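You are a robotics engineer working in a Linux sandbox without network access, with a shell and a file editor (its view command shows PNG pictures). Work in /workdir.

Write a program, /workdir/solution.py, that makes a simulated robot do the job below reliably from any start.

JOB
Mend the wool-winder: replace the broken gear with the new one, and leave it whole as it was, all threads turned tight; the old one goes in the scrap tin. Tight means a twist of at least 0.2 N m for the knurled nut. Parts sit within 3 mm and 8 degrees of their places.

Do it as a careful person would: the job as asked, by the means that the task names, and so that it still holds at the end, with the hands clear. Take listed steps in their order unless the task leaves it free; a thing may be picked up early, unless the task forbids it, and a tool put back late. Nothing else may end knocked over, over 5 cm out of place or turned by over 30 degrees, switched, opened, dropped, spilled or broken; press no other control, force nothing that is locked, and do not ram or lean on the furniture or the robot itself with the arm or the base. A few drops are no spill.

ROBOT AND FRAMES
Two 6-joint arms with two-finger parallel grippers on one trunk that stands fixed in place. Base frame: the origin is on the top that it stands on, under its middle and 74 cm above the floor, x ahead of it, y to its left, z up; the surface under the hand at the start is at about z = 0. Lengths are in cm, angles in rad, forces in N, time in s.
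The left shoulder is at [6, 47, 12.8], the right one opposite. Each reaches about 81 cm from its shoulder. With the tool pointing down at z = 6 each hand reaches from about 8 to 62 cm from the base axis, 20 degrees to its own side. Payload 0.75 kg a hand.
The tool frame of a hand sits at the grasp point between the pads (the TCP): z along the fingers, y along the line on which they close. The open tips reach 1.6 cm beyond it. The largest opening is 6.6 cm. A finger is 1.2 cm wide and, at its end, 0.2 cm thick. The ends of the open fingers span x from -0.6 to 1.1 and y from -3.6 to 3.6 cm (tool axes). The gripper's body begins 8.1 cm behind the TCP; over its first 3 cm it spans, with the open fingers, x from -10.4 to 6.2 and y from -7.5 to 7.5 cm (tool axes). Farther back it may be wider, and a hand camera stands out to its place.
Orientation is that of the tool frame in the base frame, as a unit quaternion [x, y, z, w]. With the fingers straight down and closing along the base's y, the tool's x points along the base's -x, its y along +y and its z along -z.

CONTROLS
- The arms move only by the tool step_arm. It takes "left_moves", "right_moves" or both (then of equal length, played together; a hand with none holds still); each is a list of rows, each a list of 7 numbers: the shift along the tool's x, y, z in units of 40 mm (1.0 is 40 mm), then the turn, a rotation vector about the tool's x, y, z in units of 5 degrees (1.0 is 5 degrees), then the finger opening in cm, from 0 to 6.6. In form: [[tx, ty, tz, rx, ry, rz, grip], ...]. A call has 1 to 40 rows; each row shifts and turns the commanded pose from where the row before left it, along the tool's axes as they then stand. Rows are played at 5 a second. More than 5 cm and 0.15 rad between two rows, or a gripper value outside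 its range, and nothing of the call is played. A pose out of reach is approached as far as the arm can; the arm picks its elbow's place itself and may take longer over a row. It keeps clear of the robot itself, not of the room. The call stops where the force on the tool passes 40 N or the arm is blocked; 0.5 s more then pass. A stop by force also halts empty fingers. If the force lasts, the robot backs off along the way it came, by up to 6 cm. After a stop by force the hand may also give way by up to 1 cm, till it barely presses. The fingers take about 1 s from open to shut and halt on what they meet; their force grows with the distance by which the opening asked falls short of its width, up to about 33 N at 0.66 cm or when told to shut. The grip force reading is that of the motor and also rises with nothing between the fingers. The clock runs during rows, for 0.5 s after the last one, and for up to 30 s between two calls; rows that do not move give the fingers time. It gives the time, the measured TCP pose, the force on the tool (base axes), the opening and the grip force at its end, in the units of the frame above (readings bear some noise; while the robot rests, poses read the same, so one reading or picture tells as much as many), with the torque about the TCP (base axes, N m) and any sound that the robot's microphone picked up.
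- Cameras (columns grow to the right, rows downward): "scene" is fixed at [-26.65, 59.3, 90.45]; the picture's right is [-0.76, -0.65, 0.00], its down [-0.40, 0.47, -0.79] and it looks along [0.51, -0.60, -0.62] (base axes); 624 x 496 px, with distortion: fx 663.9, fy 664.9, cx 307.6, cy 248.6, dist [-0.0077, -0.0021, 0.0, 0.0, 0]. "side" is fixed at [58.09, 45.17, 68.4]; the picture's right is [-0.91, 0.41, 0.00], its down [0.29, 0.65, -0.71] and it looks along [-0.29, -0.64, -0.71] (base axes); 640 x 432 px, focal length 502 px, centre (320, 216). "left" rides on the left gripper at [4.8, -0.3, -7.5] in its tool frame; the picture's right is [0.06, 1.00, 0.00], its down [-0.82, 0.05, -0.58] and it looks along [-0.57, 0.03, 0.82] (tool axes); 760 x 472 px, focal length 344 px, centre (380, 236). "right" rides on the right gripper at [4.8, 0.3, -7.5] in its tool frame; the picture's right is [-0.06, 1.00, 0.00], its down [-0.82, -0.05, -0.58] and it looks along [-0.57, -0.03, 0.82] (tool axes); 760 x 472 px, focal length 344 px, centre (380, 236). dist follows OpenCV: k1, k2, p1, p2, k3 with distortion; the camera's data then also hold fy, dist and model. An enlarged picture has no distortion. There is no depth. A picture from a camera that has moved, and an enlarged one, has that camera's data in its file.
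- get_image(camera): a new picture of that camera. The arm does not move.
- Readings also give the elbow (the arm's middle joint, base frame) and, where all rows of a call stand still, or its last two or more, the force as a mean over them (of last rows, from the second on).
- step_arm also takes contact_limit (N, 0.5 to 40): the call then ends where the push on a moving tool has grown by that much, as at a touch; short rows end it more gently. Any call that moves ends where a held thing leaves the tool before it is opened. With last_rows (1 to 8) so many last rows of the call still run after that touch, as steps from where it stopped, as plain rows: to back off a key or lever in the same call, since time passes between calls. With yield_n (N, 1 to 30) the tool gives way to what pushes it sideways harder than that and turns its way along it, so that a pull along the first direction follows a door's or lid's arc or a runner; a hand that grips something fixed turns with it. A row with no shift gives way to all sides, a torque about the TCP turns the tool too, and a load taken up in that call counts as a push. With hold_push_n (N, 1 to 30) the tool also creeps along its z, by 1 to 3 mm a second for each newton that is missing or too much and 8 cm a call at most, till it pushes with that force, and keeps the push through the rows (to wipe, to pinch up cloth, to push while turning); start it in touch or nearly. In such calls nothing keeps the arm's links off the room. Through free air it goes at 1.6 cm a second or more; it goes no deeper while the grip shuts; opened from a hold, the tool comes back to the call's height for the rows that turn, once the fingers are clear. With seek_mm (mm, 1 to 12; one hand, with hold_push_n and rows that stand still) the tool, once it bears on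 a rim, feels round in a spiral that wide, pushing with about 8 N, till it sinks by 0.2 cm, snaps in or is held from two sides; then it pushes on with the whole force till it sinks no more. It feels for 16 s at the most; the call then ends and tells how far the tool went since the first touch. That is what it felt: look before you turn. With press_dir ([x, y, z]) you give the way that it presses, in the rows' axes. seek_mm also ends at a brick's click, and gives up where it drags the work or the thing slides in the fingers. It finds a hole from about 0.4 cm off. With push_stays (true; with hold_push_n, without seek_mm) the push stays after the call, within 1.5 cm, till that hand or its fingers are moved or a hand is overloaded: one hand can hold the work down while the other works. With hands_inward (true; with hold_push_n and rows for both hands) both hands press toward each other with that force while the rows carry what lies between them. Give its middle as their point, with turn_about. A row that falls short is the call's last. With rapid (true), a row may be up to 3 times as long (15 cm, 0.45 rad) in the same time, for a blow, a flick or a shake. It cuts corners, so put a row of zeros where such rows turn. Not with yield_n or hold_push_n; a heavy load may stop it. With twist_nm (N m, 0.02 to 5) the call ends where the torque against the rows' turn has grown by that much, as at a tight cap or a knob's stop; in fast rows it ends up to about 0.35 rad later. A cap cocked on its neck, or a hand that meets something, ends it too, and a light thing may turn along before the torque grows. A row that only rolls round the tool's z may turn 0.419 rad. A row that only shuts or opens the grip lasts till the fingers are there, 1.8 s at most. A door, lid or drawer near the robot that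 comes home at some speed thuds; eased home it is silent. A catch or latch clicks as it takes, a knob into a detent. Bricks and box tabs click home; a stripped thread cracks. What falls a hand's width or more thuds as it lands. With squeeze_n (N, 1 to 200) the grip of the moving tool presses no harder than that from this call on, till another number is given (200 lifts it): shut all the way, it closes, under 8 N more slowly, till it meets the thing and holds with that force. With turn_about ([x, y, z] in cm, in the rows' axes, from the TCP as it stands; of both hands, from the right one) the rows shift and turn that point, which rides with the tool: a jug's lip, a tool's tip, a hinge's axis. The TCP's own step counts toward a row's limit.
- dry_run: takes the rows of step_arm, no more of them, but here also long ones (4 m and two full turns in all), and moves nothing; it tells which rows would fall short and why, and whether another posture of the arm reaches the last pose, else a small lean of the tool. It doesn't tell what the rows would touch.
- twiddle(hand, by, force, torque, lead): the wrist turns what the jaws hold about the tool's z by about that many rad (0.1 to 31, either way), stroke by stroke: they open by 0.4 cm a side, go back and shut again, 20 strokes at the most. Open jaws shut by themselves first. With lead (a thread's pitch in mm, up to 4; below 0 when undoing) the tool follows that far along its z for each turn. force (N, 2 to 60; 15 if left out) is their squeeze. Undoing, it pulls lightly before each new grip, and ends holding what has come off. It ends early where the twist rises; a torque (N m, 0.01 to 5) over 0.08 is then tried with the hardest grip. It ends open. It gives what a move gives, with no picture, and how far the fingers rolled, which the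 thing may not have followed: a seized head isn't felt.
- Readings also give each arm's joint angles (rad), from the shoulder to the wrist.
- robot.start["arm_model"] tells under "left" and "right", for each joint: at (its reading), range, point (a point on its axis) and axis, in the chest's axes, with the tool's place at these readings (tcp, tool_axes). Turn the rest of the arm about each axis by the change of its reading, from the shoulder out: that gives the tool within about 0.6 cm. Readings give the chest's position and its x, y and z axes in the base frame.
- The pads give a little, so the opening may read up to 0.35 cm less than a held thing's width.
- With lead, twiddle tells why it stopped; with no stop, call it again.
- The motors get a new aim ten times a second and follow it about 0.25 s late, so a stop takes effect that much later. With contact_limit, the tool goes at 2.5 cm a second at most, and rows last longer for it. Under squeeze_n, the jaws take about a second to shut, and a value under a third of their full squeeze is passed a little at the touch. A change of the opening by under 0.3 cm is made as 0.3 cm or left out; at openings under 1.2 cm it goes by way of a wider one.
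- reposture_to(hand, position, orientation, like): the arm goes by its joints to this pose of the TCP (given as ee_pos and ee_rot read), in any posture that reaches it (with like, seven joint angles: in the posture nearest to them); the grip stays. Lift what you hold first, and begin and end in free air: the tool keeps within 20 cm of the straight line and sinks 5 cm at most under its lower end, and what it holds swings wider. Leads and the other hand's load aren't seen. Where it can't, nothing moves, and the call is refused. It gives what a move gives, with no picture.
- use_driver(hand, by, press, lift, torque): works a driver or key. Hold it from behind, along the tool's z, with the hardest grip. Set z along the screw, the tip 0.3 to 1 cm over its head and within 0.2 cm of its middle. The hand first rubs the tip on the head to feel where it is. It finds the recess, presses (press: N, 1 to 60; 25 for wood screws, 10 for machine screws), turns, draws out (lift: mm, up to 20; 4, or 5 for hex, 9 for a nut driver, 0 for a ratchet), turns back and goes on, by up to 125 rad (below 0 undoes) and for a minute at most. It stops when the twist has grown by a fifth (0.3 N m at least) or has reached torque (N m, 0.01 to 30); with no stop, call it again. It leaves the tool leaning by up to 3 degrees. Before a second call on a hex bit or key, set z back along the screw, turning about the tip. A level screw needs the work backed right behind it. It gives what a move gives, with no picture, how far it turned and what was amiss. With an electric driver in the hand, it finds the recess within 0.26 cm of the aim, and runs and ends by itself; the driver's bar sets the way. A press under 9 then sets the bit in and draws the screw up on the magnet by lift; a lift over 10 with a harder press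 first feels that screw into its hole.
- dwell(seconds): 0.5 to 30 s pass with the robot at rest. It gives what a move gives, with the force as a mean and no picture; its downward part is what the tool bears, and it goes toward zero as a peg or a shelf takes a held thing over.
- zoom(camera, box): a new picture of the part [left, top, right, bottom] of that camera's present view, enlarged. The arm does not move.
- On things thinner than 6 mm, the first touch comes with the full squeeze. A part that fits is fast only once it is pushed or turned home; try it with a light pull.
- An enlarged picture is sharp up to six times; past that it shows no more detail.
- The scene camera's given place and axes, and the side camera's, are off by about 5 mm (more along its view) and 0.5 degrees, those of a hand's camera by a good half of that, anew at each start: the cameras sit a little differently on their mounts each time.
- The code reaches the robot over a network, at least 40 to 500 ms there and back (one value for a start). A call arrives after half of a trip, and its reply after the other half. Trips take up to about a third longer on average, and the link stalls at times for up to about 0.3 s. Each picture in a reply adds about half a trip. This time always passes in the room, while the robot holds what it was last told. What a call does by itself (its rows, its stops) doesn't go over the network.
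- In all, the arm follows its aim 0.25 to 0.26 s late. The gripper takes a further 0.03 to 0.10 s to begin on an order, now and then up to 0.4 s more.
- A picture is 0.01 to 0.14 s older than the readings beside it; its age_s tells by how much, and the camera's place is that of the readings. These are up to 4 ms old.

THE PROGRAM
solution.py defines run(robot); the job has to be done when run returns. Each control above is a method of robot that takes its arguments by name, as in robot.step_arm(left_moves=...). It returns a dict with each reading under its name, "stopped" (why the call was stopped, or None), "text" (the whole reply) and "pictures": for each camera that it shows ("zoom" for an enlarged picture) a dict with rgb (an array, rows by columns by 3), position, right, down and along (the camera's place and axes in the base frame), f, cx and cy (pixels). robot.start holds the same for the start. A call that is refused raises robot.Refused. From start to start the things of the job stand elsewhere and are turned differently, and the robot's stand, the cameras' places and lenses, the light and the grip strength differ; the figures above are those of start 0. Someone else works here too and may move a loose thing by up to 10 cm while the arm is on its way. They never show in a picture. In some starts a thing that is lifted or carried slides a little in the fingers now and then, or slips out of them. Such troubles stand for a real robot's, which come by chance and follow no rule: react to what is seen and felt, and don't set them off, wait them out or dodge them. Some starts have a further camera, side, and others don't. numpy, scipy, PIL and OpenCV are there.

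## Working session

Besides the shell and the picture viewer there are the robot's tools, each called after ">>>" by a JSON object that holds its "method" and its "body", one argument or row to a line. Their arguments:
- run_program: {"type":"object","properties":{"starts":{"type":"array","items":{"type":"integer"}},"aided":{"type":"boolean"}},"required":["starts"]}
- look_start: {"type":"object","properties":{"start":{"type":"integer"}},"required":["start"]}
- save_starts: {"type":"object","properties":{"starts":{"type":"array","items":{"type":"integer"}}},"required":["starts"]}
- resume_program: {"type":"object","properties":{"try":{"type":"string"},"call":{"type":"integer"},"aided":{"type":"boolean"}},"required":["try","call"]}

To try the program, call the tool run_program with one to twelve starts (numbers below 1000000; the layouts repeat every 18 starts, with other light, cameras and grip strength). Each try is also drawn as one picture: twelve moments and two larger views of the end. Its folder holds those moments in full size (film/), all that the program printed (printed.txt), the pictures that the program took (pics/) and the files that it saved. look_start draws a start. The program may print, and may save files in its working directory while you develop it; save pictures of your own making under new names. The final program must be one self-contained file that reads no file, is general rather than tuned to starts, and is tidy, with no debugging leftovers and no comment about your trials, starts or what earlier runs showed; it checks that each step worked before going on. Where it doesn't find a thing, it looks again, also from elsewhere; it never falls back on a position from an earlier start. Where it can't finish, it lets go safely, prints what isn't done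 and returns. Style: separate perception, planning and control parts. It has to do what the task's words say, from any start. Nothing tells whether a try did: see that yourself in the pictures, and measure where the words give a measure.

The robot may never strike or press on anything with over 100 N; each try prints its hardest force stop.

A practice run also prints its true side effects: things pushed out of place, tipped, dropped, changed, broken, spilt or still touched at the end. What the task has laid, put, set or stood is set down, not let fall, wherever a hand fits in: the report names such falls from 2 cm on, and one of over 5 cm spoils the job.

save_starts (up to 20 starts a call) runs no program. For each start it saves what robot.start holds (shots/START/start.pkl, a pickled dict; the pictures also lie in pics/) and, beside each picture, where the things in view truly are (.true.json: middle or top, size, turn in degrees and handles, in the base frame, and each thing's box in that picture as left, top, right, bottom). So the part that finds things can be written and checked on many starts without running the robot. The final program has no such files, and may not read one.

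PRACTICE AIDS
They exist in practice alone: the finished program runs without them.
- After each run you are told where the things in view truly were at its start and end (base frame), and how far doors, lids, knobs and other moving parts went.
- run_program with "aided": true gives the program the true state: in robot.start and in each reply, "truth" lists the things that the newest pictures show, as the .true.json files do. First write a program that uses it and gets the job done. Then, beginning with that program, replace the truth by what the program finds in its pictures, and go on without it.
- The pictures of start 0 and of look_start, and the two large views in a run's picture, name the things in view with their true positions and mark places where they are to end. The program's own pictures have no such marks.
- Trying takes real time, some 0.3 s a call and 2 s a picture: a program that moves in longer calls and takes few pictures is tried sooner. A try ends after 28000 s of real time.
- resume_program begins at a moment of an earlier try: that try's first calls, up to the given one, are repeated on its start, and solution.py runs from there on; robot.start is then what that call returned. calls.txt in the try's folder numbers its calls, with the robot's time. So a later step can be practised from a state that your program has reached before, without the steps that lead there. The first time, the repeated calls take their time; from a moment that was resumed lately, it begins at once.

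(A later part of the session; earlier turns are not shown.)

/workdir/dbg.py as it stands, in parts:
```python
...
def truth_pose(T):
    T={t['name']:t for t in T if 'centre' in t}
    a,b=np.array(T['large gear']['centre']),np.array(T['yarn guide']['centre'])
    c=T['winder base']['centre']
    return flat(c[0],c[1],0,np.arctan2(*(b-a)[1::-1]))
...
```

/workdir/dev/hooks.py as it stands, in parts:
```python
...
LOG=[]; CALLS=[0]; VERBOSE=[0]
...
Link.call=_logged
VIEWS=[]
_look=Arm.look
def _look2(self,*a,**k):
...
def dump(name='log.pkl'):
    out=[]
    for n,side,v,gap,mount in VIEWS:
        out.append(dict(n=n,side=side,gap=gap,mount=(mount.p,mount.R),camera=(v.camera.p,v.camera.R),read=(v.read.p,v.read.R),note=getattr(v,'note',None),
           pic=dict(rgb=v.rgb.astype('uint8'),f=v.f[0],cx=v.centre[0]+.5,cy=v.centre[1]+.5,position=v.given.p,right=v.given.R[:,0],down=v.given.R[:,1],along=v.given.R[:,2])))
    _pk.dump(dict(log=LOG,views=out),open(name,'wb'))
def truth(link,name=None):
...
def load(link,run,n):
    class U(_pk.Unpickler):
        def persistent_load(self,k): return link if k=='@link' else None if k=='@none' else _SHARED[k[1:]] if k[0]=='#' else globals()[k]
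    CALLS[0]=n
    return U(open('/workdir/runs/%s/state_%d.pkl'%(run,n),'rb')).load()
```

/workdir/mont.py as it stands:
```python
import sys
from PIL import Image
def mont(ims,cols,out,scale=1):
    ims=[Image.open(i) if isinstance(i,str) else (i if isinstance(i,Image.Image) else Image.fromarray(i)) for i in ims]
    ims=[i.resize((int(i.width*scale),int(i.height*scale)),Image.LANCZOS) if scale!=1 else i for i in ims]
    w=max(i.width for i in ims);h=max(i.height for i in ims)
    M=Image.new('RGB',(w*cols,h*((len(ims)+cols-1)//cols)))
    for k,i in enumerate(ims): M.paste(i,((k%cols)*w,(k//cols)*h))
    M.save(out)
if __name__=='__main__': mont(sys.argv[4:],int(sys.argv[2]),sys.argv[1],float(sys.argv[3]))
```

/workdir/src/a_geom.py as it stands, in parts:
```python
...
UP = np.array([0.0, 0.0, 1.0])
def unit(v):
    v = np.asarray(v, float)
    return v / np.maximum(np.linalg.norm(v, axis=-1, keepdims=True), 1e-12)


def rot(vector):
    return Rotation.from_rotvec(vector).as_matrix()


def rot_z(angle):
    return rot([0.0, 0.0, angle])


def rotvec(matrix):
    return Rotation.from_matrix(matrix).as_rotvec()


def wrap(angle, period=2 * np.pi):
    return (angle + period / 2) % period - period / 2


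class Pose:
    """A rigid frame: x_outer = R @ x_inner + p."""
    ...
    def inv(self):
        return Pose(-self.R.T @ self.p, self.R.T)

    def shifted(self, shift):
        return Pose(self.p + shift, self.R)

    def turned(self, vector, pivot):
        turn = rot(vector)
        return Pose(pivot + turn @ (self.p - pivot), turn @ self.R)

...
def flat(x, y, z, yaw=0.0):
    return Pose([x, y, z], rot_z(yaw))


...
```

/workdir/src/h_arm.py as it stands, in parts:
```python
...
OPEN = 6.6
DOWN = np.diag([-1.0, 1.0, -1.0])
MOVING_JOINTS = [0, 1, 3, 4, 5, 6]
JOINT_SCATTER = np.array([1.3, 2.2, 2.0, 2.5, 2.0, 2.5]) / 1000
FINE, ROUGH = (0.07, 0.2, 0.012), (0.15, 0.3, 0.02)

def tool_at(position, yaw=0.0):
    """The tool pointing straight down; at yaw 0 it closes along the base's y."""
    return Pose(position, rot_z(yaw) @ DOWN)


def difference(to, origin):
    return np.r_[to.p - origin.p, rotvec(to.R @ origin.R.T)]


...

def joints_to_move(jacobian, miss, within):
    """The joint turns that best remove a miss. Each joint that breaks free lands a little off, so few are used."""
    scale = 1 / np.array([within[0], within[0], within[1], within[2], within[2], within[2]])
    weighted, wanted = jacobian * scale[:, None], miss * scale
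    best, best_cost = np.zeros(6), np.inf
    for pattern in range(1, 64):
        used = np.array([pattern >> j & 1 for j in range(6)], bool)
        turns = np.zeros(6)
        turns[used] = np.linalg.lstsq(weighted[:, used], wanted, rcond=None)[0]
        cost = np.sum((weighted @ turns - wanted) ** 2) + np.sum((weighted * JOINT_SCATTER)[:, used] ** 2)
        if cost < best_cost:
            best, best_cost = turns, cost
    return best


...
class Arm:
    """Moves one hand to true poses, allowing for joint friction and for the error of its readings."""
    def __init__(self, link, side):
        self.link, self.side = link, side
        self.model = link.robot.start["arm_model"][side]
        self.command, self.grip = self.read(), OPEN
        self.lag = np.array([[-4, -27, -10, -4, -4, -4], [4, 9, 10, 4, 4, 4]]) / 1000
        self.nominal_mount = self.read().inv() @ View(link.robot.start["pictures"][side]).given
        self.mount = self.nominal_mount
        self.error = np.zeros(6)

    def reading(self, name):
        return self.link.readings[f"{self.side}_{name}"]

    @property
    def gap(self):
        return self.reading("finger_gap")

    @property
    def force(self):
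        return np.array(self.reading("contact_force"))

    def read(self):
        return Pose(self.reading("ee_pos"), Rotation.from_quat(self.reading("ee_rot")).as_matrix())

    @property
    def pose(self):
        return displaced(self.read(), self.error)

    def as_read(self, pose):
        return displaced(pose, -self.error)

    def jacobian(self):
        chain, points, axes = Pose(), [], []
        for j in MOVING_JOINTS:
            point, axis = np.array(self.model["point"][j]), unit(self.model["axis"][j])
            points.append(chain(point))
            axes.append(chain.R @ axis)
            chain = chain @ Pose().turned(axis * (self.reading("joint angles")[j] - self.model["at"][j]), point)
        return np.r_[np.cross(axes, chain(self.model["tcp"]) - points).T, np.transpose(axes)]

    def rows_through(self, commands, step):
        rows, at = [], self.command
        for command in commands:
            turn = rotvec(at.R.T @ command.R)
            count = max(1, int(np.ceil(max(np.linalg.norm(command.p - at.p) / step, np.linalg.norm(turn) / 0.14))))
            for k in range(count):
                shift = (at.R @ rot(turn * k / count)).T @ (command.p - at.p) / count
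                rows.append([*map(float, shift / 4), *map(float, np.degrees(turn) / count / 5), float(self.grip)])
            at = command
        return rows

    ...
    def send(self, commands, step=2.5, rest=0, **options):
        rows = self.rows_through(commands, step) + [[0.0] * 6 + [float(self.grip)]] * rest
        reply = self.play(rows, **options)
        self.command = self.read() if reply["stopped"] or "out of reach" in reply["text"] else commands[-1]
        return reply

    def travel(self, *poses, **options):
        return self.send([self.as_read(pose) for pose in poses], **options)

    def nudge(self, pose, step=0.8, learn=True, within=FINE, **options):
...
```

```bash
cd /workdir && python3 - <<'EOF'
import json,pickle
for s in range(18):
    row=[]
    for c in ('scene','side','left','right'):
        try: T=json.load(open(f'shots/{s}/pics/000_{c}.true.json'))['things']
        except FileNotFoundError: continue
        n={t['name'] for t in T}
        row.append(c+':'+','.join(k for k,v in dict(B='winder board',T='scrap tin',N='new gear',W='winder base').items() if v in n))
    print(s,row)
EOF
grep -o "scrap tin middle[^;]*; winder board[^;]*" -r runs/002_start1 | head -2; python3 mont.py v/a.png 3 1 shots/1/pics/000_scene.png shots/1/pics/000_left.png shots/1/pics/000_right.png shots/3/pics/000_scene.png shots/15/pics/000_scene.png shots/5/pics/000_scene.png
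```

```text
0 ['scene:B,T,N,W', 'side:B,T,N,W', 'left:B,T,N,W', 'right:B,T,N,W']
1 ['scene:T,N,W', 'side:T,N,W', 'left:T,N,W', 'right:T,N,W']
2 ['scene:B,T,N,W', 'side:B,T,N,W', 'left:B,T,N,W', 'right:B,T,N,W']
3 ['scene:T,N,W', 'side:T,N,W', 'left:T,N,W', 'right:T,N,W']
4 ['scene:B,T,N,W', 'side:B,T,N,W', 'left:B,T,N,W', 'right:B,T,N,W']
5 ['scene:B,T,N,W', 'side:B,T,N,W', 'left:B,T,N,W', 'right:B,T,N,W']
6 ['scene:B,T,N,W', 'side:B,T,N,W', 'left:B,T,N,W', 'right:B,T,N,W']
7 ['scene:B,T,N,W', 'side:B,T,N,W', 'left:B,T,N,W', 'right:B,T,N,W']
8 ['scene:B,T,N,W', 'side:B,T,N,W', 'left:B,T,N,W', 'right:B,T,N,W']
9 ['scene:B,T,N,W', 'side:B,T,N,W', 'left:B,T,N,W', 'right:B,T,N,W']
10 ['scene:B,T,N,W', 'side:B,T,N,W', 'left:B,T,N,W', 'right:B,T,N,W']
11 ['scene:B,T,N,W', 'side:B,T,N,W', 'left:B,T,N,W', 'right:B,T,N,W']
12 ['scene:B,T,N,W', 'side:B,T,N,W', 'left:B,T,N,W', 'right:B,T,N,W']
13 ['scene:B,T,N,W', 'side:B,T,N,W', 'left:B,T,N,W', 'right:B,T,N,W']
14 ['scene:B,T,N,W', 'side:B,T,N,W', 'left:B,T,N,W', 'right:B,T,N,W']
15 ['scene:B,T,N,W', 'side:B,T,N,W', 'left:B,T,N,W', 'right:B,T,N,W']
16 ['scene:B,T,N,W', 'side:B,T,N,W', 'left:B,T,N,W', 'right:B,T,N,W']
17 ['scene:B,T,N,W', 'side:B,T,N,W', 'left:B,T,N,W', 'right:B,T,N,W']
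```

View /workdir/v/a.png

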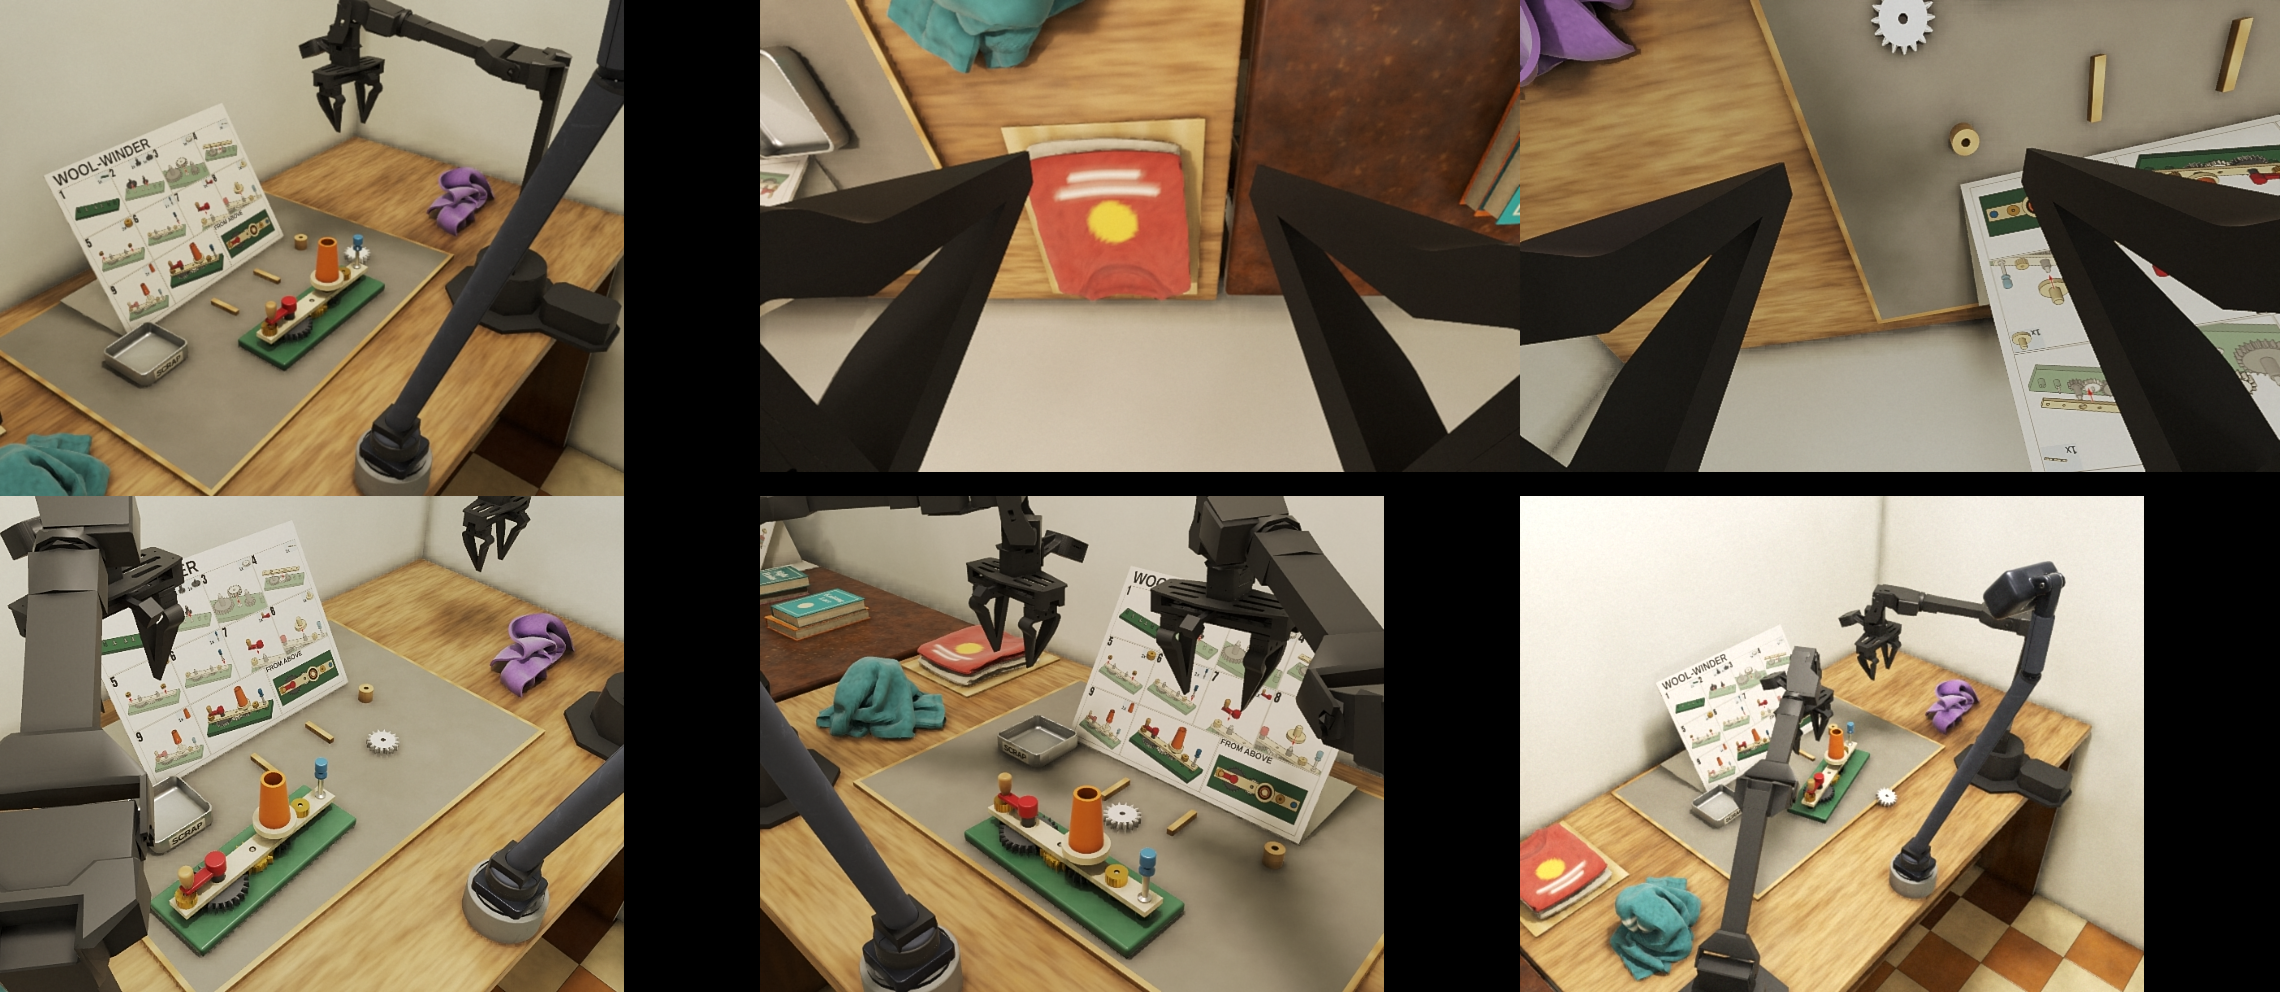

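```bash
cd /workdir && cat >> dbg.py <<'EOF'
def shot_truth(s):
    T=[]
    for c in ('scene','side','left','right'):
        try: T+=json.load(open(f'/workdir/shots/{s}/pics/000_{c}.true.json'))['things']
        except FileNotFoundError: pass
    return T
EOF
python3 - <<'EOF'
exec(open('/workdir/dbg.py').read())
for s in (1,3): print({json.dumps({k:v for k,v in t.items() if k!='box'}) for t in shot_truth(s) if t['name'] in('scrap tin','winder leaflet')})
for s in (4,): print({json.dumps({k:v for k,v in t.items() if k!='box'}) for t in shot_truth(s) if t['name'] in('scrap tin','winder leaflet','winder board')})
EOF
```

```text
{'{"name": "scrap tin", "top": [42.9, 6.5, 1.3], "size": [9.2, 9.2], "yaw": -86.0}'}
{'{"name": "scrap tin", "top": [41.3, 23.3, 1.3], "size": [9.2, 9.2], "yaw": -89.0}', '{"name": "scrap tin", "centre": [41.3, 23.3, 2.3], "size": [10.0, 10.0, 2.8], "yaw": -89.0, "tilt": 0, "foot_top_z": [0.9, 3.7]}'}
{'{"name": "winder board", "centre": [46.1, -8.6, 1.7], "size": [72.0, 52.0, 3.3], "yaw": -91.0, "tilt": 0, "foot_top_z": [0.0, 3.3]}', '{"name": "scrap tin", "top": [47.0, 13.9, 1.3], "size": [9.2, 9.2], "yaw": -91.0}', '{"name": "winder leaflet", "centre": [62.0, -8.9, 14.2], "size": [42.0, 19.3, 26.5], "yaw": -91.0, "tilt": 0, "foot_top_z": [0.9, 27.4]}', '{"name": "scrap tin", "centre": [47.0, 13.9, 2.3], "size": [10.0, 10.0, 2.8], "yaw": -91.0, "tilt": 0, "foot_top_z": [0.9, 3.7]}'}
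```

```bash
cd /workdir && cat >> dbg.py <<'EOF'
def shot_layout(s):
    T=shot_truth(s); D={t['name']:t for t in T if 'centre' in t}
    tin=[t for t in T if t['name']=='scrap tin'][0]; tin=flat(*tin.get('centre',tin.get('top'))[:2],0,np.radians(tin['yaw']))
    b=D.get('winder board'); B=flat(*b['centre'][:2],0,np.radians(b['yaw'])) if b else tin@flat(22.5,-.5,0)
    return truth_pose(T),B,tin,D
EOF
python3 - <<'EOF'
exec(open('/workdir/dbg.py').read())
sizes={}
for s in range(18):
    for t in shot_truth(s):
        if 'size' in t and 'centre' in t: sizes.setdefault(t['name'],set()).add(tuple(t['size']))
    W,B,tin,D=shot_layout(s)
    sh=dict(left=np.array([6,47,0]),right=np.array([6,-47,0]))
    pts=dict(nA=W([-12,0,0]),cr=W([-7.1,0,0]),idl=W([-1.1,0,0]),tt=W([3.15,0,0]),nB=W([8.1,0,0]),gd=W([12.3,0,0]),hold=B([19.5,1,0]),rail=B([1,-.4,0]),tin=tin.p,new=np.array(D['new gear']['centre']))
    print('%2d W(%2.0f,%3.0f)%4.0f'%(s,*W.p[:2],np.degrees(W.yaw)),'B(%2.0f,%3.0f)%4.0f'%(*B.p[:2],np.degrees(B.yaw)),' '.join('%s %2.0f/%2.0f'%(k,*[np.hypot(*(p-sh[a])[:2]) for a in('left','right')]) for k,p in pts.items()),'newW',W.inv()(pts['new'])[:2].round(),'tinB',B.inv()(tin.p)[:2].round(1))
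for k,v in sizes.items():
    if 'shirt' not in k and 'towel' not in k: print(k,v)
EOF
```

```text
 0 W(34,-12) -91 B(43, -8) -87 nA 55/55 cr 59/51 idl 64/46 tt 68/43 nB 73/39 gd 76/36 hold 85/44 rail 68/53 tin 49/71 new 84/30 newW [21. -2.] tinB [-22.5   0.5]
 1 W(29,-20) -89 B(44,-16) -86 nA 59/46 cr 64/41 idl 70/37 tt 74/33 nB 78/30 gd 82/28 hold 92/42 rail 74/48 tin 55/65 new 92/30 newW [21.  6.] tinB [-22.5   0.5]
 2 W(30,  2) -99 B(47,-10) -90 nA 42/66 cr 46/61 idl 50/56 tt 54/52 nB 58/47 gd 61/43 hold 87/45 rail 71/54 tin 54/72 new 85/38 newW [31. 15.] tinB [-22.5   0.5]
 3 W(26, 19) -85 B(41,  1) -89 nA 25/80 cr 29/75 idl 34/70 tt 38/66 nB 42/61 gd 46/57 hold 75/46 rail 59/58 tin 43/79 new 64/43 newW [31.  3.] tinB [-22.5   0.5]
 4 W(29,-12) -99 B(46, -9) -91 nA 53/53 cr 57/49 idl 62/43 tt 66/39 nB 70/35 gd 74/31 hold 85/45 rail 69/55 tin 53/73 new 81/28 newW [19.  3.] tinB [-22.5   0.5]
 5 W(34,-13) -74 B(47,-10) -90 nA 54/52 cr 59/49 idl 65/45 tt 69/43 nB 74/40 gd 78/39 hold 87/45 rail 71/54 tin 54/72 new 66/33 newW [  0. -15.] tinB [-22.5   0.5]
 6 W(30, -4) -97 B(46,-17) -91 nA 47/60 cr 50/56 idl 55/50 tt 59/46 nB 63/42 gd 67/38 hold 93/42 rail 76/50 tin 59/67 new 81/31 newW [25.  5.] tinB [-22.5   0.6]
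 7 W(30,-12) -94 B(46,-12) -91 nA 54/53 cr 58/49 idl 63/43 tt 67/40 nB 72/36 gd 75/32 hold 89/44 rail 72/52 tin 55/70 new 73/48 newW [ 3. 12.] tinB [-22.5   0.3]
 8 W(30,  1) -94 B(47,-15) -90 nA 42/64 cr 46/60 idl 51/54 tt 55/50 nB 59/46 gd 63/42 hold 91/44 rail 75/51 tin 57/68 new 74/34 newW [24.  2.] tinB [-22.5   0.4]
 9 W(29, -2) -79 B(45, -7) -93 nA 43/60 cr 48/56 idl 54/51 tt 58/48 nB 62/44 gd 67/42 hold 83/44 rail 67/54 tin 51/74 new 73/32 newW [20. -7.] tinB [-22.5   0.4]
10 W(30, -0) -95 B(47,-15) -90 nA 44/64 cr 47/59 idl 52/53 tt 56/50 nB 60/45 gd 64/41 hold 92/44 rail 75/51 tin 57/68 new 77/35 newW [24.  5.] tinB [-22.5   0.5]
11 W(26, -7) -89 B(45, -5) -90 nA 46/56 cr 51/51 idl 56/46 tt 60/42 nB 65/38 gd 69/35 hold 82/46 rail 65/56 tin 49/76 new 66/48 newW [ 5. 11.] tinB [-22.5   0.4]
12 W(30, -3) -84 B(45, -4) -88 nA 44/60 cr 49/56 idl 55/51 tt 59/47 nB 63/43 gd 67/40 hold 81/47 rail 65/57 tin 48/77 new 78/39 newW [22.  5.] tinB [-22.5   0.6]
13 W(29, -1) -79 B(45, -4) -88 nA 42/61 cr 47/57 idl 53/52 tt 57/49 nB 61/45 gd 66/42 hold 81/47 rail 65/57 tin 48/76 new 76/41 newW [22.  5.] tinB [-22.5   0.6]
14 W(32, -3) -93 B(46,-15) -91 nA 46/62 cr 50/57 idl 55/52 tt 59/48 nB 64/44 gd 67/40 hold 91/43 rail 74/50 tin 56/68 new 85/22 newW [33. -5.] tinB [-22.5   0.3]
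15 W(23,  0) -92 B(42,  2) -90 nA 39/62 cr 43/57 idl 49/51 tt 53/47 nB 58/42 gd 62/39 hold 74/47 rail 58/60 tin 42/80 new 54/58 newW [-2. 13.] tinB [-22.5   0.4]
16 W(35, -7) -84 B(45, -6) -93 nA 50/59 cr 55/55 idl 60/51 tt 64/47 nB 69/44 gd 73/41 hold 82/45 rail 66/56 tin 51/76 new 76/24 newW [ 20. -17.] tinB [-22.5   0.6]
17 W(30, -8) -98 B(45, -6) -92 nA 50/57 cr 54/53 idl 59/47 tt 62/43 nB 67/39 gd 70/35 hold 83/45 rail 67/56 tin 51/75 new 80/32 newW [20.  5.] tinB [-22.5   0.3]
winder base {(29.0, 10.4, 5.2)}
large gear {(7.7, 7.7, 5.1)}
small gear {(4.1, 4.1, 5.1)}
new gear {(5.3, 5.3, 1.2)}
bridge plate {(27.2, 3.2, 0.8)}
yarn guide {(1.8, 1.8, 8.6)}
winding cone {(4.2, 4.2, 7.0)}
knurled nut {(2.6, 2.6, 1.3)}
push-on crank {(6.6, 2.6, 3.6)}
push-on turntable {(5.8, 5.8, 4.0)}
broken gear {(5.3, 5.2, 1.2)}
scrap tin {(10.0, 10.0, 2.8)}
winder board {(72.0, 52.0, 3.3)}
winder leaflet {(42.0, 19.3, 26.5)}
```

```bash
cd /workdir && python3 - <<'EOF'
s=open('src/a_geom.py').read()
s=s.replace('''    return Rotation.from_rotvec(vector).as_matrix()''','''    return cv2.Rodrigues(np.array(vector, float))[0]''')
open('src/a_geom.py','w').write(s)

s=open('src/h_arm.py').read()
a=s.index('def joints_to_move'); 
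kin='''class Chain:
    """The kinematics of one arm."""

    JOINTS = [0, 1, 3, 4, 5, 6]

    def __init__(self, model, chest):
        self.points = chest(np.array(model["point"])[self.JOINTS])
        self.axes = unit(np.array(model["axis"])[self.JOINTS]) @ chest.R.T
        self.angles = np.array(model["at"])[self.JOINTS]
        self.limits = np.array(model["range"])[self.JOINTS].T
        u, _, vt = np.linalg.svd(np.transpose(model["tool_axes"]))
        self.tool = chest @ Pose(model["tcp"], u @ vt)
        self.shoulder, elbow, wrist = self.points[[1, 2, 4]]
        self.span = np.linalg.norm(elbow - self.shoulder) + np.linalg.norm(wrist - elbow)
        self.wrist = self.tool.inv()(wrist)

    def forward(self, angles):
        """The tool's pose and its Jacobian."""
        frame, points, axes = Pose(), [], []
        for point, axis, turn in zip(self.points, self.axes, angles - self.angles):
            points.append(frame(point))
            axes.append(frame.R @ axis)
            frame = frame @ Pose().turned(axis * turn, point)
        tool = frame @ self.tool
        return tool, np.r_[np.cross(axes, tool.p - points).T, np.transpose(axes)]

    def spare_reach(self, pose):
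        return self.span - np.linalg.norm(pose(self.wrist) - self.shoulder)

    def bearing(self, point):
        return np.arctan2(*(point - self.shoulder)[1::-1])

    def roll(self, pose):
        """The wrist's roll at a pose: zero where the hand's camera is on the side of the shoulder."""
        wrist = pose(self.wrist)
        outward = rot_z(self.bearing(wrist))[:, 0]
        forearm = unit(outward * np.hypot(*(wrist - self.shoulder)[:2]) + UP * (wrist - self.shoulder)[2]) - 0.25 * UP
        toward = -pose.R.T @ forearm
        return np.arctan2(toward[1], toward[0])


'''
print(kin[:10])
open('/tmp/kin.py','w').write(kin)
EOF
python3 - <<'EOF'
exec(open('/workdir/dbg.py').read()); exec(open('/tmp/kin.py').read())
S=pickle.load(open('shots/4/start.pkl','rb'))
print([k for k in S if k not in('pictures',)])
for side in ('left','right'):
    C=Chain(S['arm_model'][side],Pose(S['chest position'],np.transpose(S['chest axes'])))
    print(C.span,C.wrist,C.shoulder)
    for run in ('011_start4','013_start4','012_start4'):
        L=pickle.load(open(f'runs/{run}/log.pkl','rb'))['log']
        for l in L[::6]:
            r=l['r']
            if side+'_ee_pos' not in r: continue
            P=Pose(r[side+'_ee_pos'],Rotation.from_quat(r[side+'_ee_rot']).as_matrix()); q=np.array(r[side+'_joint angles'])[C.JOINTS]
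            print(side,l['n'],q,'roll %.2f'%C.roll(P),'spare %.1f'%C.spare_reach(P),difference(C.forward(q)[0],P)[:3])
EOF
```

```text
class Chai
['stopped', 'text', 'time', 'left_ee_pos', 'left_ee_rot', 'left_contact_force', 'left_ft_torque', 'left_finger_gap', 'left_grasp_force', 'left_joint angles', 'left_elbow', 'right_ee_pos', 'right_ee_rot', 'right_contact_force', 'right_ft_torque', 'right_finger_gap', 'right_grasp_force', 'right_joint angles', 'right_elbow', 'chest position', 'chest axes', 'arm_model']
60.58723642110235 [ -0.     0.   -19.98] [ 6.   47.   12.82]
left 48 [ 0.56 -0.44  1.93  0.    1.65  0.56] roll 0.56 spare 21.4 [ 0.01 -0.02  0.04]
left 60 [ 0.56 -0.44  1.93  0.    1.65  0.56] roll 0.56 spare 21.4 [ 0.01 -0.02  0.04]
left 66 [1.01 0.42 1.45 0.34 0.96 2.21] roll 2.34 spare 11.5 [ 0.01  0.01 -0.  ]
left 72 [1.04 0.44 1.43 0.32 0.94 2.24] roll 2.35 spare 11.2 [-0.04  0.   -0.02]
left 78 [1.05 0.47 1.42 0.29 0.93 2.25] roll 2.36 spare 11.0 [0.03 0.   0.02]
left 96 [1.05 0.52 1.45 0.32 0.84 2.23] roll 2.36 spare 11.4 [ 0.04 -0.01  0.05]
left 101 [1.05 0.49 1.33 0.28 1.04 2.3 ] roll 2.39 spare 9.4 [-0.03 -0.03  0.04]
left 113 [0.85 0.1  1.86 0.34 0.99 2.04] roll 2.24 spare 19.8 [-0.02 -0.01  0.06]
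left 125 [0.85 0.1  1.86 0.34 0.99 2.04] roll 2.24 spare 19.8 [-0.02 -0.01  0.06]
left 131 [0.85 0.1  1.86 0.34 0.99 2.04] roll 2.24 spare 19.8 [-0.02 -0.01  0.06]
left 37 [ 0.55 -0.44  1.93  0.    1.65  0.55] roll 0.56 spare 21.3 [-0.02  0.03  0.01]
60.588390796411815 [ -0.     0.   -19.97] [  5.98 -47.    12.82]
right 48 [ 0.39  0.32  1.46 -0.03  1.36  2.13] roll -2.12 spare 11.8 [-0.   -0.02 -0.01]
right 60 [ 0.81 -0.13  1.9  -0.04  1.41  2.55] roll -2.52 spare 20.7 [ 0.02 -0.03  0.01]
right 66 [ 0.81 -0.13  1.9  -0.04  1.41  2.55] roll -2.52 spare 20.7 [-0.03 -0.04  0.02]
right 72 [ 0.81 -0.13  1.9  -0.04  1.41  2.55] roll -2.52 spare 20.7 [-0.03 -0.04  0.02]
right 78 [ 0.81 -0.13  1.9  -0.04  1.41  2.55] roll -2.52 spare 20.7 [-0.03 -0.04  0.02]
right 96 [ 0.95  0.17  1.76 -0.04  1.24  2.7 ] roll -2.68 spare 17.5 [-0.04  0.02  0.  ]
right 101 [ 0.95  0.16  1.74 -0.04  1.26  2.7 ] roll -2.68 spare 17.2 [ 0.01 -0.04  0.05]
right 113 [ 0.54 -0.07  2.27 -0.07  0.93  2.32] roll -2.26 spare 29.7 [-0.05 -0.01 -0.  ]
right 125 [ 1.02  0.13  1.81 -0.02  1.23  1.21] roll -1.20 spare 18.7 [-0.03 -0.02  0.01]
right 131 [ 1.01  0.13  1.69 -0.02  1.38  1.18] roll -1.17 spare 16.1 [ 0.02 -0.02 -0.01]
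right 37 [ 0.96  0.2   1.74 -0.04  1.23 -0.43] roll 0.45 spare 17.3 [ 0.04 -0.01  0.08]
```

```bash
cd /workdir && cat runs/012_start4/printed.txt | cut -c1-200; cat runs/011_start4/calls.txt | tail -12 | cut -c1-200
```

```text
   pull 1 [ 28.56 -14.63  10.44] [-0.2   0.13  1.03] [ 4.2  5.  -4.2] [0.18, -0.06, -0.02]
   pull 2 [ 28.54 -14.66  10.49] [-0.18  0.16  1.08] [ 4.   4.4 -4.9] [0.29, -0.11, -0.02]
   pull 3 [ 28.51 -14.68  10.53] [-0.15  0.18  1.14] [ 3.9  5.2 -4. ] [0.28, -0.13, 0.02]
   pull 4 [ 28.51 -14.69  10.53] [-0.15  0.19  1.24] [ 3.4  5.  -6.3] [0.38, -0.16, 0.0]
   pull 5 [ 28.5  -14.69  10.54] [-0.14  0.19  1.33] [  1.4   0.7 -12.1] [0.45, -0.19, -0.01]
   TRUE winder base [29.0, -11.8, 3.5] y-99.0 t0; small gear [28.5, -15.0, 5.5] y-99.0 t1; push-on turntable [28.4, -15.0, 9.0] y-99.0 t1
   pull 6 [ 28.5  -14.7   10.54] [-0.14  0.2   1.43] [  1.5   0.2 -13.9] [0.5, -0.18, 0.05]
   pull 7 [ 28.37 -14.81  10.56] [-0.01  0.31  1.51] [ -3.   -4.4 -17.2] [0.32, -0.13, 0.04]
   pull 8 [ 28.32 -14.84  10.56] [0.04 0.34 1.61] [ -0.5  -2.7 -16.7] [0.4, 0.0, -0.02]
   pull 9 [ 28.29 -14.85  10.55] [0.07 0.35 1.72] [ -0.7  -1.7 -17.3] [0.42, -0.07, -0.07]
   pull 10 [ 28.24 -14.9   10.57] [0.12 0.4  1.8 ] [ -4.2  -4.5 -20.2] [0.35, -0.14, 0.0]
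   TRUE winder base [28.7, -12.1, 3.5] y-100.0 t0; small gear [28.2, -15.2, 5.6] y-99.0 t0; push-on turntable [28.2, -15.2, 9.0] y-99.0 t0
   pull 11 [ 28.22 -14.9   10.57] [0.14 0.4  1.9 ] [ -0.6  -2.6 -19.2] [0.36, -0.12, -0.04]
   pull 12 [ 28.19 -14.91  10.62] [0.17 0.41 1.95] [ -3.1  -5.2 -19.3] [0.26, -0.16, -0.09]
   pull 13 [ 28.15 -14.93  10.64] [0.21 0.43 2.03] [ -3.   -5.1 -19.5] [0.32, -0.15, -0.07]
   pull 14 [ 28.14 -14.98  10.72] [0.22 0.48 2.05] [ -3.   -4.3 -20.6] [0.25, -0.17, -0.06]
   pull 15 [ 28.14 -14.98  10.72] [0.22 0.48 2.15] [ -2.4  -4.9 -21.3] [0.26, -0.16, -0.02]
   TRUE winder base [28.6, -12.2, 3.6] y-100.0 t1; small gear [28.1, -15.3, 5.7] y-99.0 t1; push-on turntable [28.1, -15.3, 9.2] y-99.0 t0
   pull 16 [ 28.14 -14.96  10.79] [0.22 0.46 2.18] [ -1.2  -2.  -21.2] [0.16, -0.18, -0.02]
   pull 17 [ 28.13 -14.98  10.83] [0.23 0.48 2.24] [ -2.8  -3.4 -20.4] [0.24, -0.2, -0.01]
   pull 18 [ 28.14 -14.94  11.01] [0.22 0.44 2.16] [ -1.3  -2.  -20.2] [0.0, -0.04, -0.03]
   pull 19 [ 28.14 -14.94  11.01] [0.22 0.44 2.26] [ -2.4  -3.5 -21.4] [0.2, -0.16, 0.0]
   pull 20 [ 28.12 -14.92  11.06] [0.24 0.42 2.31] [ -2.8  -3.  -21.6] [0.14, -0.21, -0.05]
   TRUE winder base [28.6, -12.3, 3.9] y-100.0 t2; small gear [28.0, -15.4, 6.0] y-99.0 t2; push-on turntable [28.0, -15.3, 9.5] y-99.0 t1
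   pull 21 [ 28.14 -14.92  11.16] [0.22 0.42 2.31] [ -3.3  -3.7 -21.4] [0.15, -0.16, -0.03]
89 119.6 s step_arm
90 119.7 s get_image
91 121.3 s step_arm
92 121.5 s get_image
93 121.8 s zoom
94 122.8 s step_arm
95 124.1 s step_arm
96 125.3 s step_arm
97 126.6 s step_arm
98 127.9 s step_arm
99 128.0 s get_image
100 128.3 s get_image
```

```bash
cd /workdir && cat > src/g_chain.py <<'EOF'
# ======================================================================================
# Planning: what an arm can reach
# ======================================================================================

DOWN = np.diag([-1.0, 1.0, -1.0])


def tool_at(position, yaw=0.0, lean=(0.0, 0.0, 0.0)):
    """The tool pointing down and then turned by lean; at yaw 0 it closes along the base's y."""
    return Pose(position, rot(lean) @ rot_z(yaw) @ DOWN)


def yaw_and_lean(tool):
    axis = np.cross(-UP, tool.R[:, 2])
    lean = unit(axis) * np.arctan2(np.linalg.norm(axis), -tool.R[2, 2])
    return Pose(R=rot(-lean) @ tool.R @ DOWN).yaw, lean


def difference(to, origin):
    return np.r_[to.p - origin.p, rotvec(to.R @ origin.R.T)]


def displaced(pose, twist):
    return Pose(pose.p + twist[:3], rot(twist[3:]) @ pose.R)


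class Chain:
    """The kinematics of one arm."""

    JOINTS = [0, 1, 3, 4, 5, 6]

    def __init__(self, model, chest):
        self.points = chest(np.array(model["point"])[self.JOINTS])
        self.axes = unit(np.array(model["axis"])[self.JOINTS]) @ chest.R.T
        self.angles = np.array(model["at"])[self.JOINTS]
        self.roll_limit, self.bend_limit = model["range"][6][1], model["range"][5][1]
        u, _, vt = np.linalg.svd(np.transpose(model["tool_axes"]))
        self.tool = chest @ Pose(model["tcp"], u @ vt)
        self.shoulder, elbow, wrist = self.points[[1, 2, 4]]
        self.upper, self.fore = np.linalg.norm(elbow - self.shoulder), np.linalg.norm(wrist - elbow)
        self.wrist = self.tool.inv()(wrist)

    def forward(self, angles):
        """The tool's pose and its Jacobian."""
        frame, points, axes = Pose(), [], []
        for point, axis, turn in zip(self.points, self.axes, angles - self.angles):
            points.append(frame(point))
            axes.append(frame.R @ axis)
            frame = frame @ Pose().turned(axis * turn, point)
        tool = frame @ self.tool
        return tool, np.r_[np.cross(axes, tool.p - points).T, np.transpose(axes)]

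    def bearing(self, point):
        return np.arctan2(*(point - self.shoulder)[1::-1])

    def posture(self, tool):
        """The shoulder's distance from the wrist, the wrist's bend, and its roll (0 with the camera inward)."""
        wrist = tool(self.wrist)
        span = np.linalg.norm(wrist - self.shoulder)
        sag = np.arccos(np.clip((span ** 2 + self.fore ** 2 - self.upper ** 2) / (2 * span * self.fore), -1, 1))
        slope = np.arcsin((wrist - self.shoulder)[2] / span) - sag
        forearm = tool.R.T @ rot_z(self.bearing(wrist)) @ [np.cos(slope), 0.0, np.sin(slope)]
        return span, np.arccos(forearm[2]), np.arctan2(-forearm[1], -forearm[0])

    def reaches(self, tool, spare=1.0):
        span, bend, roll = self.posture(tool)
        return (20 < span < self.upper + self.fore - spare and 0.4 < bend < self.bend_limit - 0.1
                and abs(roll) < self.roll_limit - 0.1 * spare)

    def between(self, start, end):
        """Poses along a straight line, with the hand turning the way that its wrist allows."""
        (yaw_a, lean_a), (yaw_b, lean_b) = yaw_and_lean(start), yaw_and_lean(end)
        swing = self.bearing(end(self.wrist)) - self.bearing(start(self.wrist))
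        swing += self.posture(end)[2] - self.posture(start)[2]
        turn = swing + wrap(yaw_b - yaw_a - swing)
        count = max(1, int(np.ceil(abs(turn) / 0.5)))
        return [tool_at(start.p + t * (end.p - start.p), yaw_a + t * turn, lean_a + t * (lean_b - lean_a))
                for t in np.arange(1, count + 1) / count]


EOF
python3 - <<'EOF'
s=open('/workdir/src/h_arm.py').read()
a=s.index('def tool_at'); b=s.index('def joints_to_move')
s=s[:a]+s[b:]
s=s.replace('DOWN = np.diag([-1.0, 1.0, -1.0])\nMOVING_JOINTS = [0, 1, 3, 4, 5, 6]\n','')
s=s.replace('''        self.model = link.robot.start["arm_model"][side]
''','''        start = link.robot.start
        self.chain = Chain(start["arm_model"][side], Pose(start["chest position"], np.transpose(start["chest axes"])))
''')
a=s.index('    def jacobian(self)'); b=s.index('    def rows_through')
s=s[:a]+'''    @property
    def angles(self):
        return np.array(self.reading("joint angles"))[Chain.JOINTS]

    def jacobian(self):
        return self.chain.forward(self.angles)[1]

'''+s[b:]
s=s.replace('''        return self.send([self.as_read(pose) for pose in poses], **options)
''','''        commands = [self.command]
        for pose in poses:
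            commands += self.chain.between(commands[-1], self.as_read(pose))
        return self.send(commands[1:], **options)
''')
open('/workdir/src/h_arm.py','w').write(s)
s=open('/workdir/dev/hooks.py').read()
s=s.replace('VIEWS=[]\n','''VIEWS=[]; MOVES=[]
_send=Arm.send
def _send2(self,*a,**k):
    r=_send(self,*a,**k); R=self.read()
    MOVES.append(dict(n=CALLS[0],side=self.side,cmd=(self.command.p,self.command.R),read=(R.p,R.R),q=self.angles,J=self.jacobian(),F=self.force,T=self.reading('ft_torque'),opt=k,gap=self.gap)); return r
Arm.send=_send2
''',1).replace("dict(log=LOG,views=out)","dict(log=LOG,views=out,moves=MOVES)")
open('/workdir/dev/hooks.py','w').write(s)
EOF
python3 - <<'EOF'
exec(open('/workdir/dbg.py').read())
S=pickle.load(open('shots/4/start.pkl','rb'))
for side in ('left','right'):
    C=Chain(S['arm_model'][side],Pose(S['chest position'],np.transpose(S['chest axes'])))
    for run in ('013_start4',):
        L=pickle.load(open(f'runs/{run}/log.pkl','rb'))['log']
        for l in L[::8]:
            r=l['r']
            if side+'_ee_pos' not in r: continue
            P=Pose(r[side+'_ee_pos'],Rotation.from_quat(r[side+'_ee_rot']).as_matrix()); q=np.array(r[side+'_joint angles'])[C.JOINTS]
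            print(side,l['n'],q,np.array(C.posture(P)),np.abs(difference(tool_at(P.p,*yaw_and_lean(P)),P)).max())
# joint stiffness from run 012: command was c + 0.1k in z
C=Chain(S['arm_model']['right'],Pose(S['chest position'],np.transpose(S['chest axes'])))
L=pickle.load(open(f'runs/012_start4/log.pkl','rb'))['log']
X=[];Y=[];c=None
for l in L[1:]:
    if l['name']!='step_arm': continue
    r=l['r']; P=Pose(r['right_ee_pos'],Rotation.from_quat(r['right_ee_rot']).as_matrix()); q=np.array(r['right_joint angles'])[C.JOINTS]
    c=P if c is None else c.shifted([0,0,.1]); J=C.forward(q)[1]
    X.append(np.linalg.solve(J,difference(c,P))); Y.append(-J.T@np.r_[np.array(r['right_contact_force'])/100,r['right_ft_torque']])
X=np.array(X);Y=np.array(Y)
for j in range(6): p=np.polyfit(X[:,j],Y[:,j],1); print(j,p,np.std(Y[:,j]-np.polyval(p,X[:,j])).round(2),X[:,j].std().round(4))
EOF
```

```text
left 101 [1.05 0.49 1.33 0.28 1.04 2.3 ] [51.15  1.04  2.3 ] 1.0273268110741068e-16
left 117 [0.85 0.1  1.86 0.34 0.99 2.04] [40.78  0.99  2.05] 6.280383948953547e-17
left 125 [0.85 0.1  1.86 0.34 0.99 2.04] [40.78  0.99  2.05] 6.280383948953547e-17
right 101 [ 0.95  0.16  1.74 -0.04  1.26  2.7 ] [43.39  1.26 -2.7 ] 9.678677717779363e-17
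right 117 [ 0.64 -0.18  1.98 -0.05  1.38  3.06] [37.96  1.38 -3.06] 7.829797892783925e-17
right 125 [ 1.02  0.13  1.81 -0.02  1.23  1.21] [41.89  1.23 -1.22] 8.849775758994755e-18
0 [30.85  0.21] 0.2 0.0021
1 [314.67  -3.09] 1.26 0.0067
2 [402.95   1.1 ] 1.01 0.0068
3 [-15.18  -0.12] 0.11 0.0009
4 [-114.84    0.8 ] 0.73 0.0029
5 [ 6.9  -0.01] 0.03 0.0023
```

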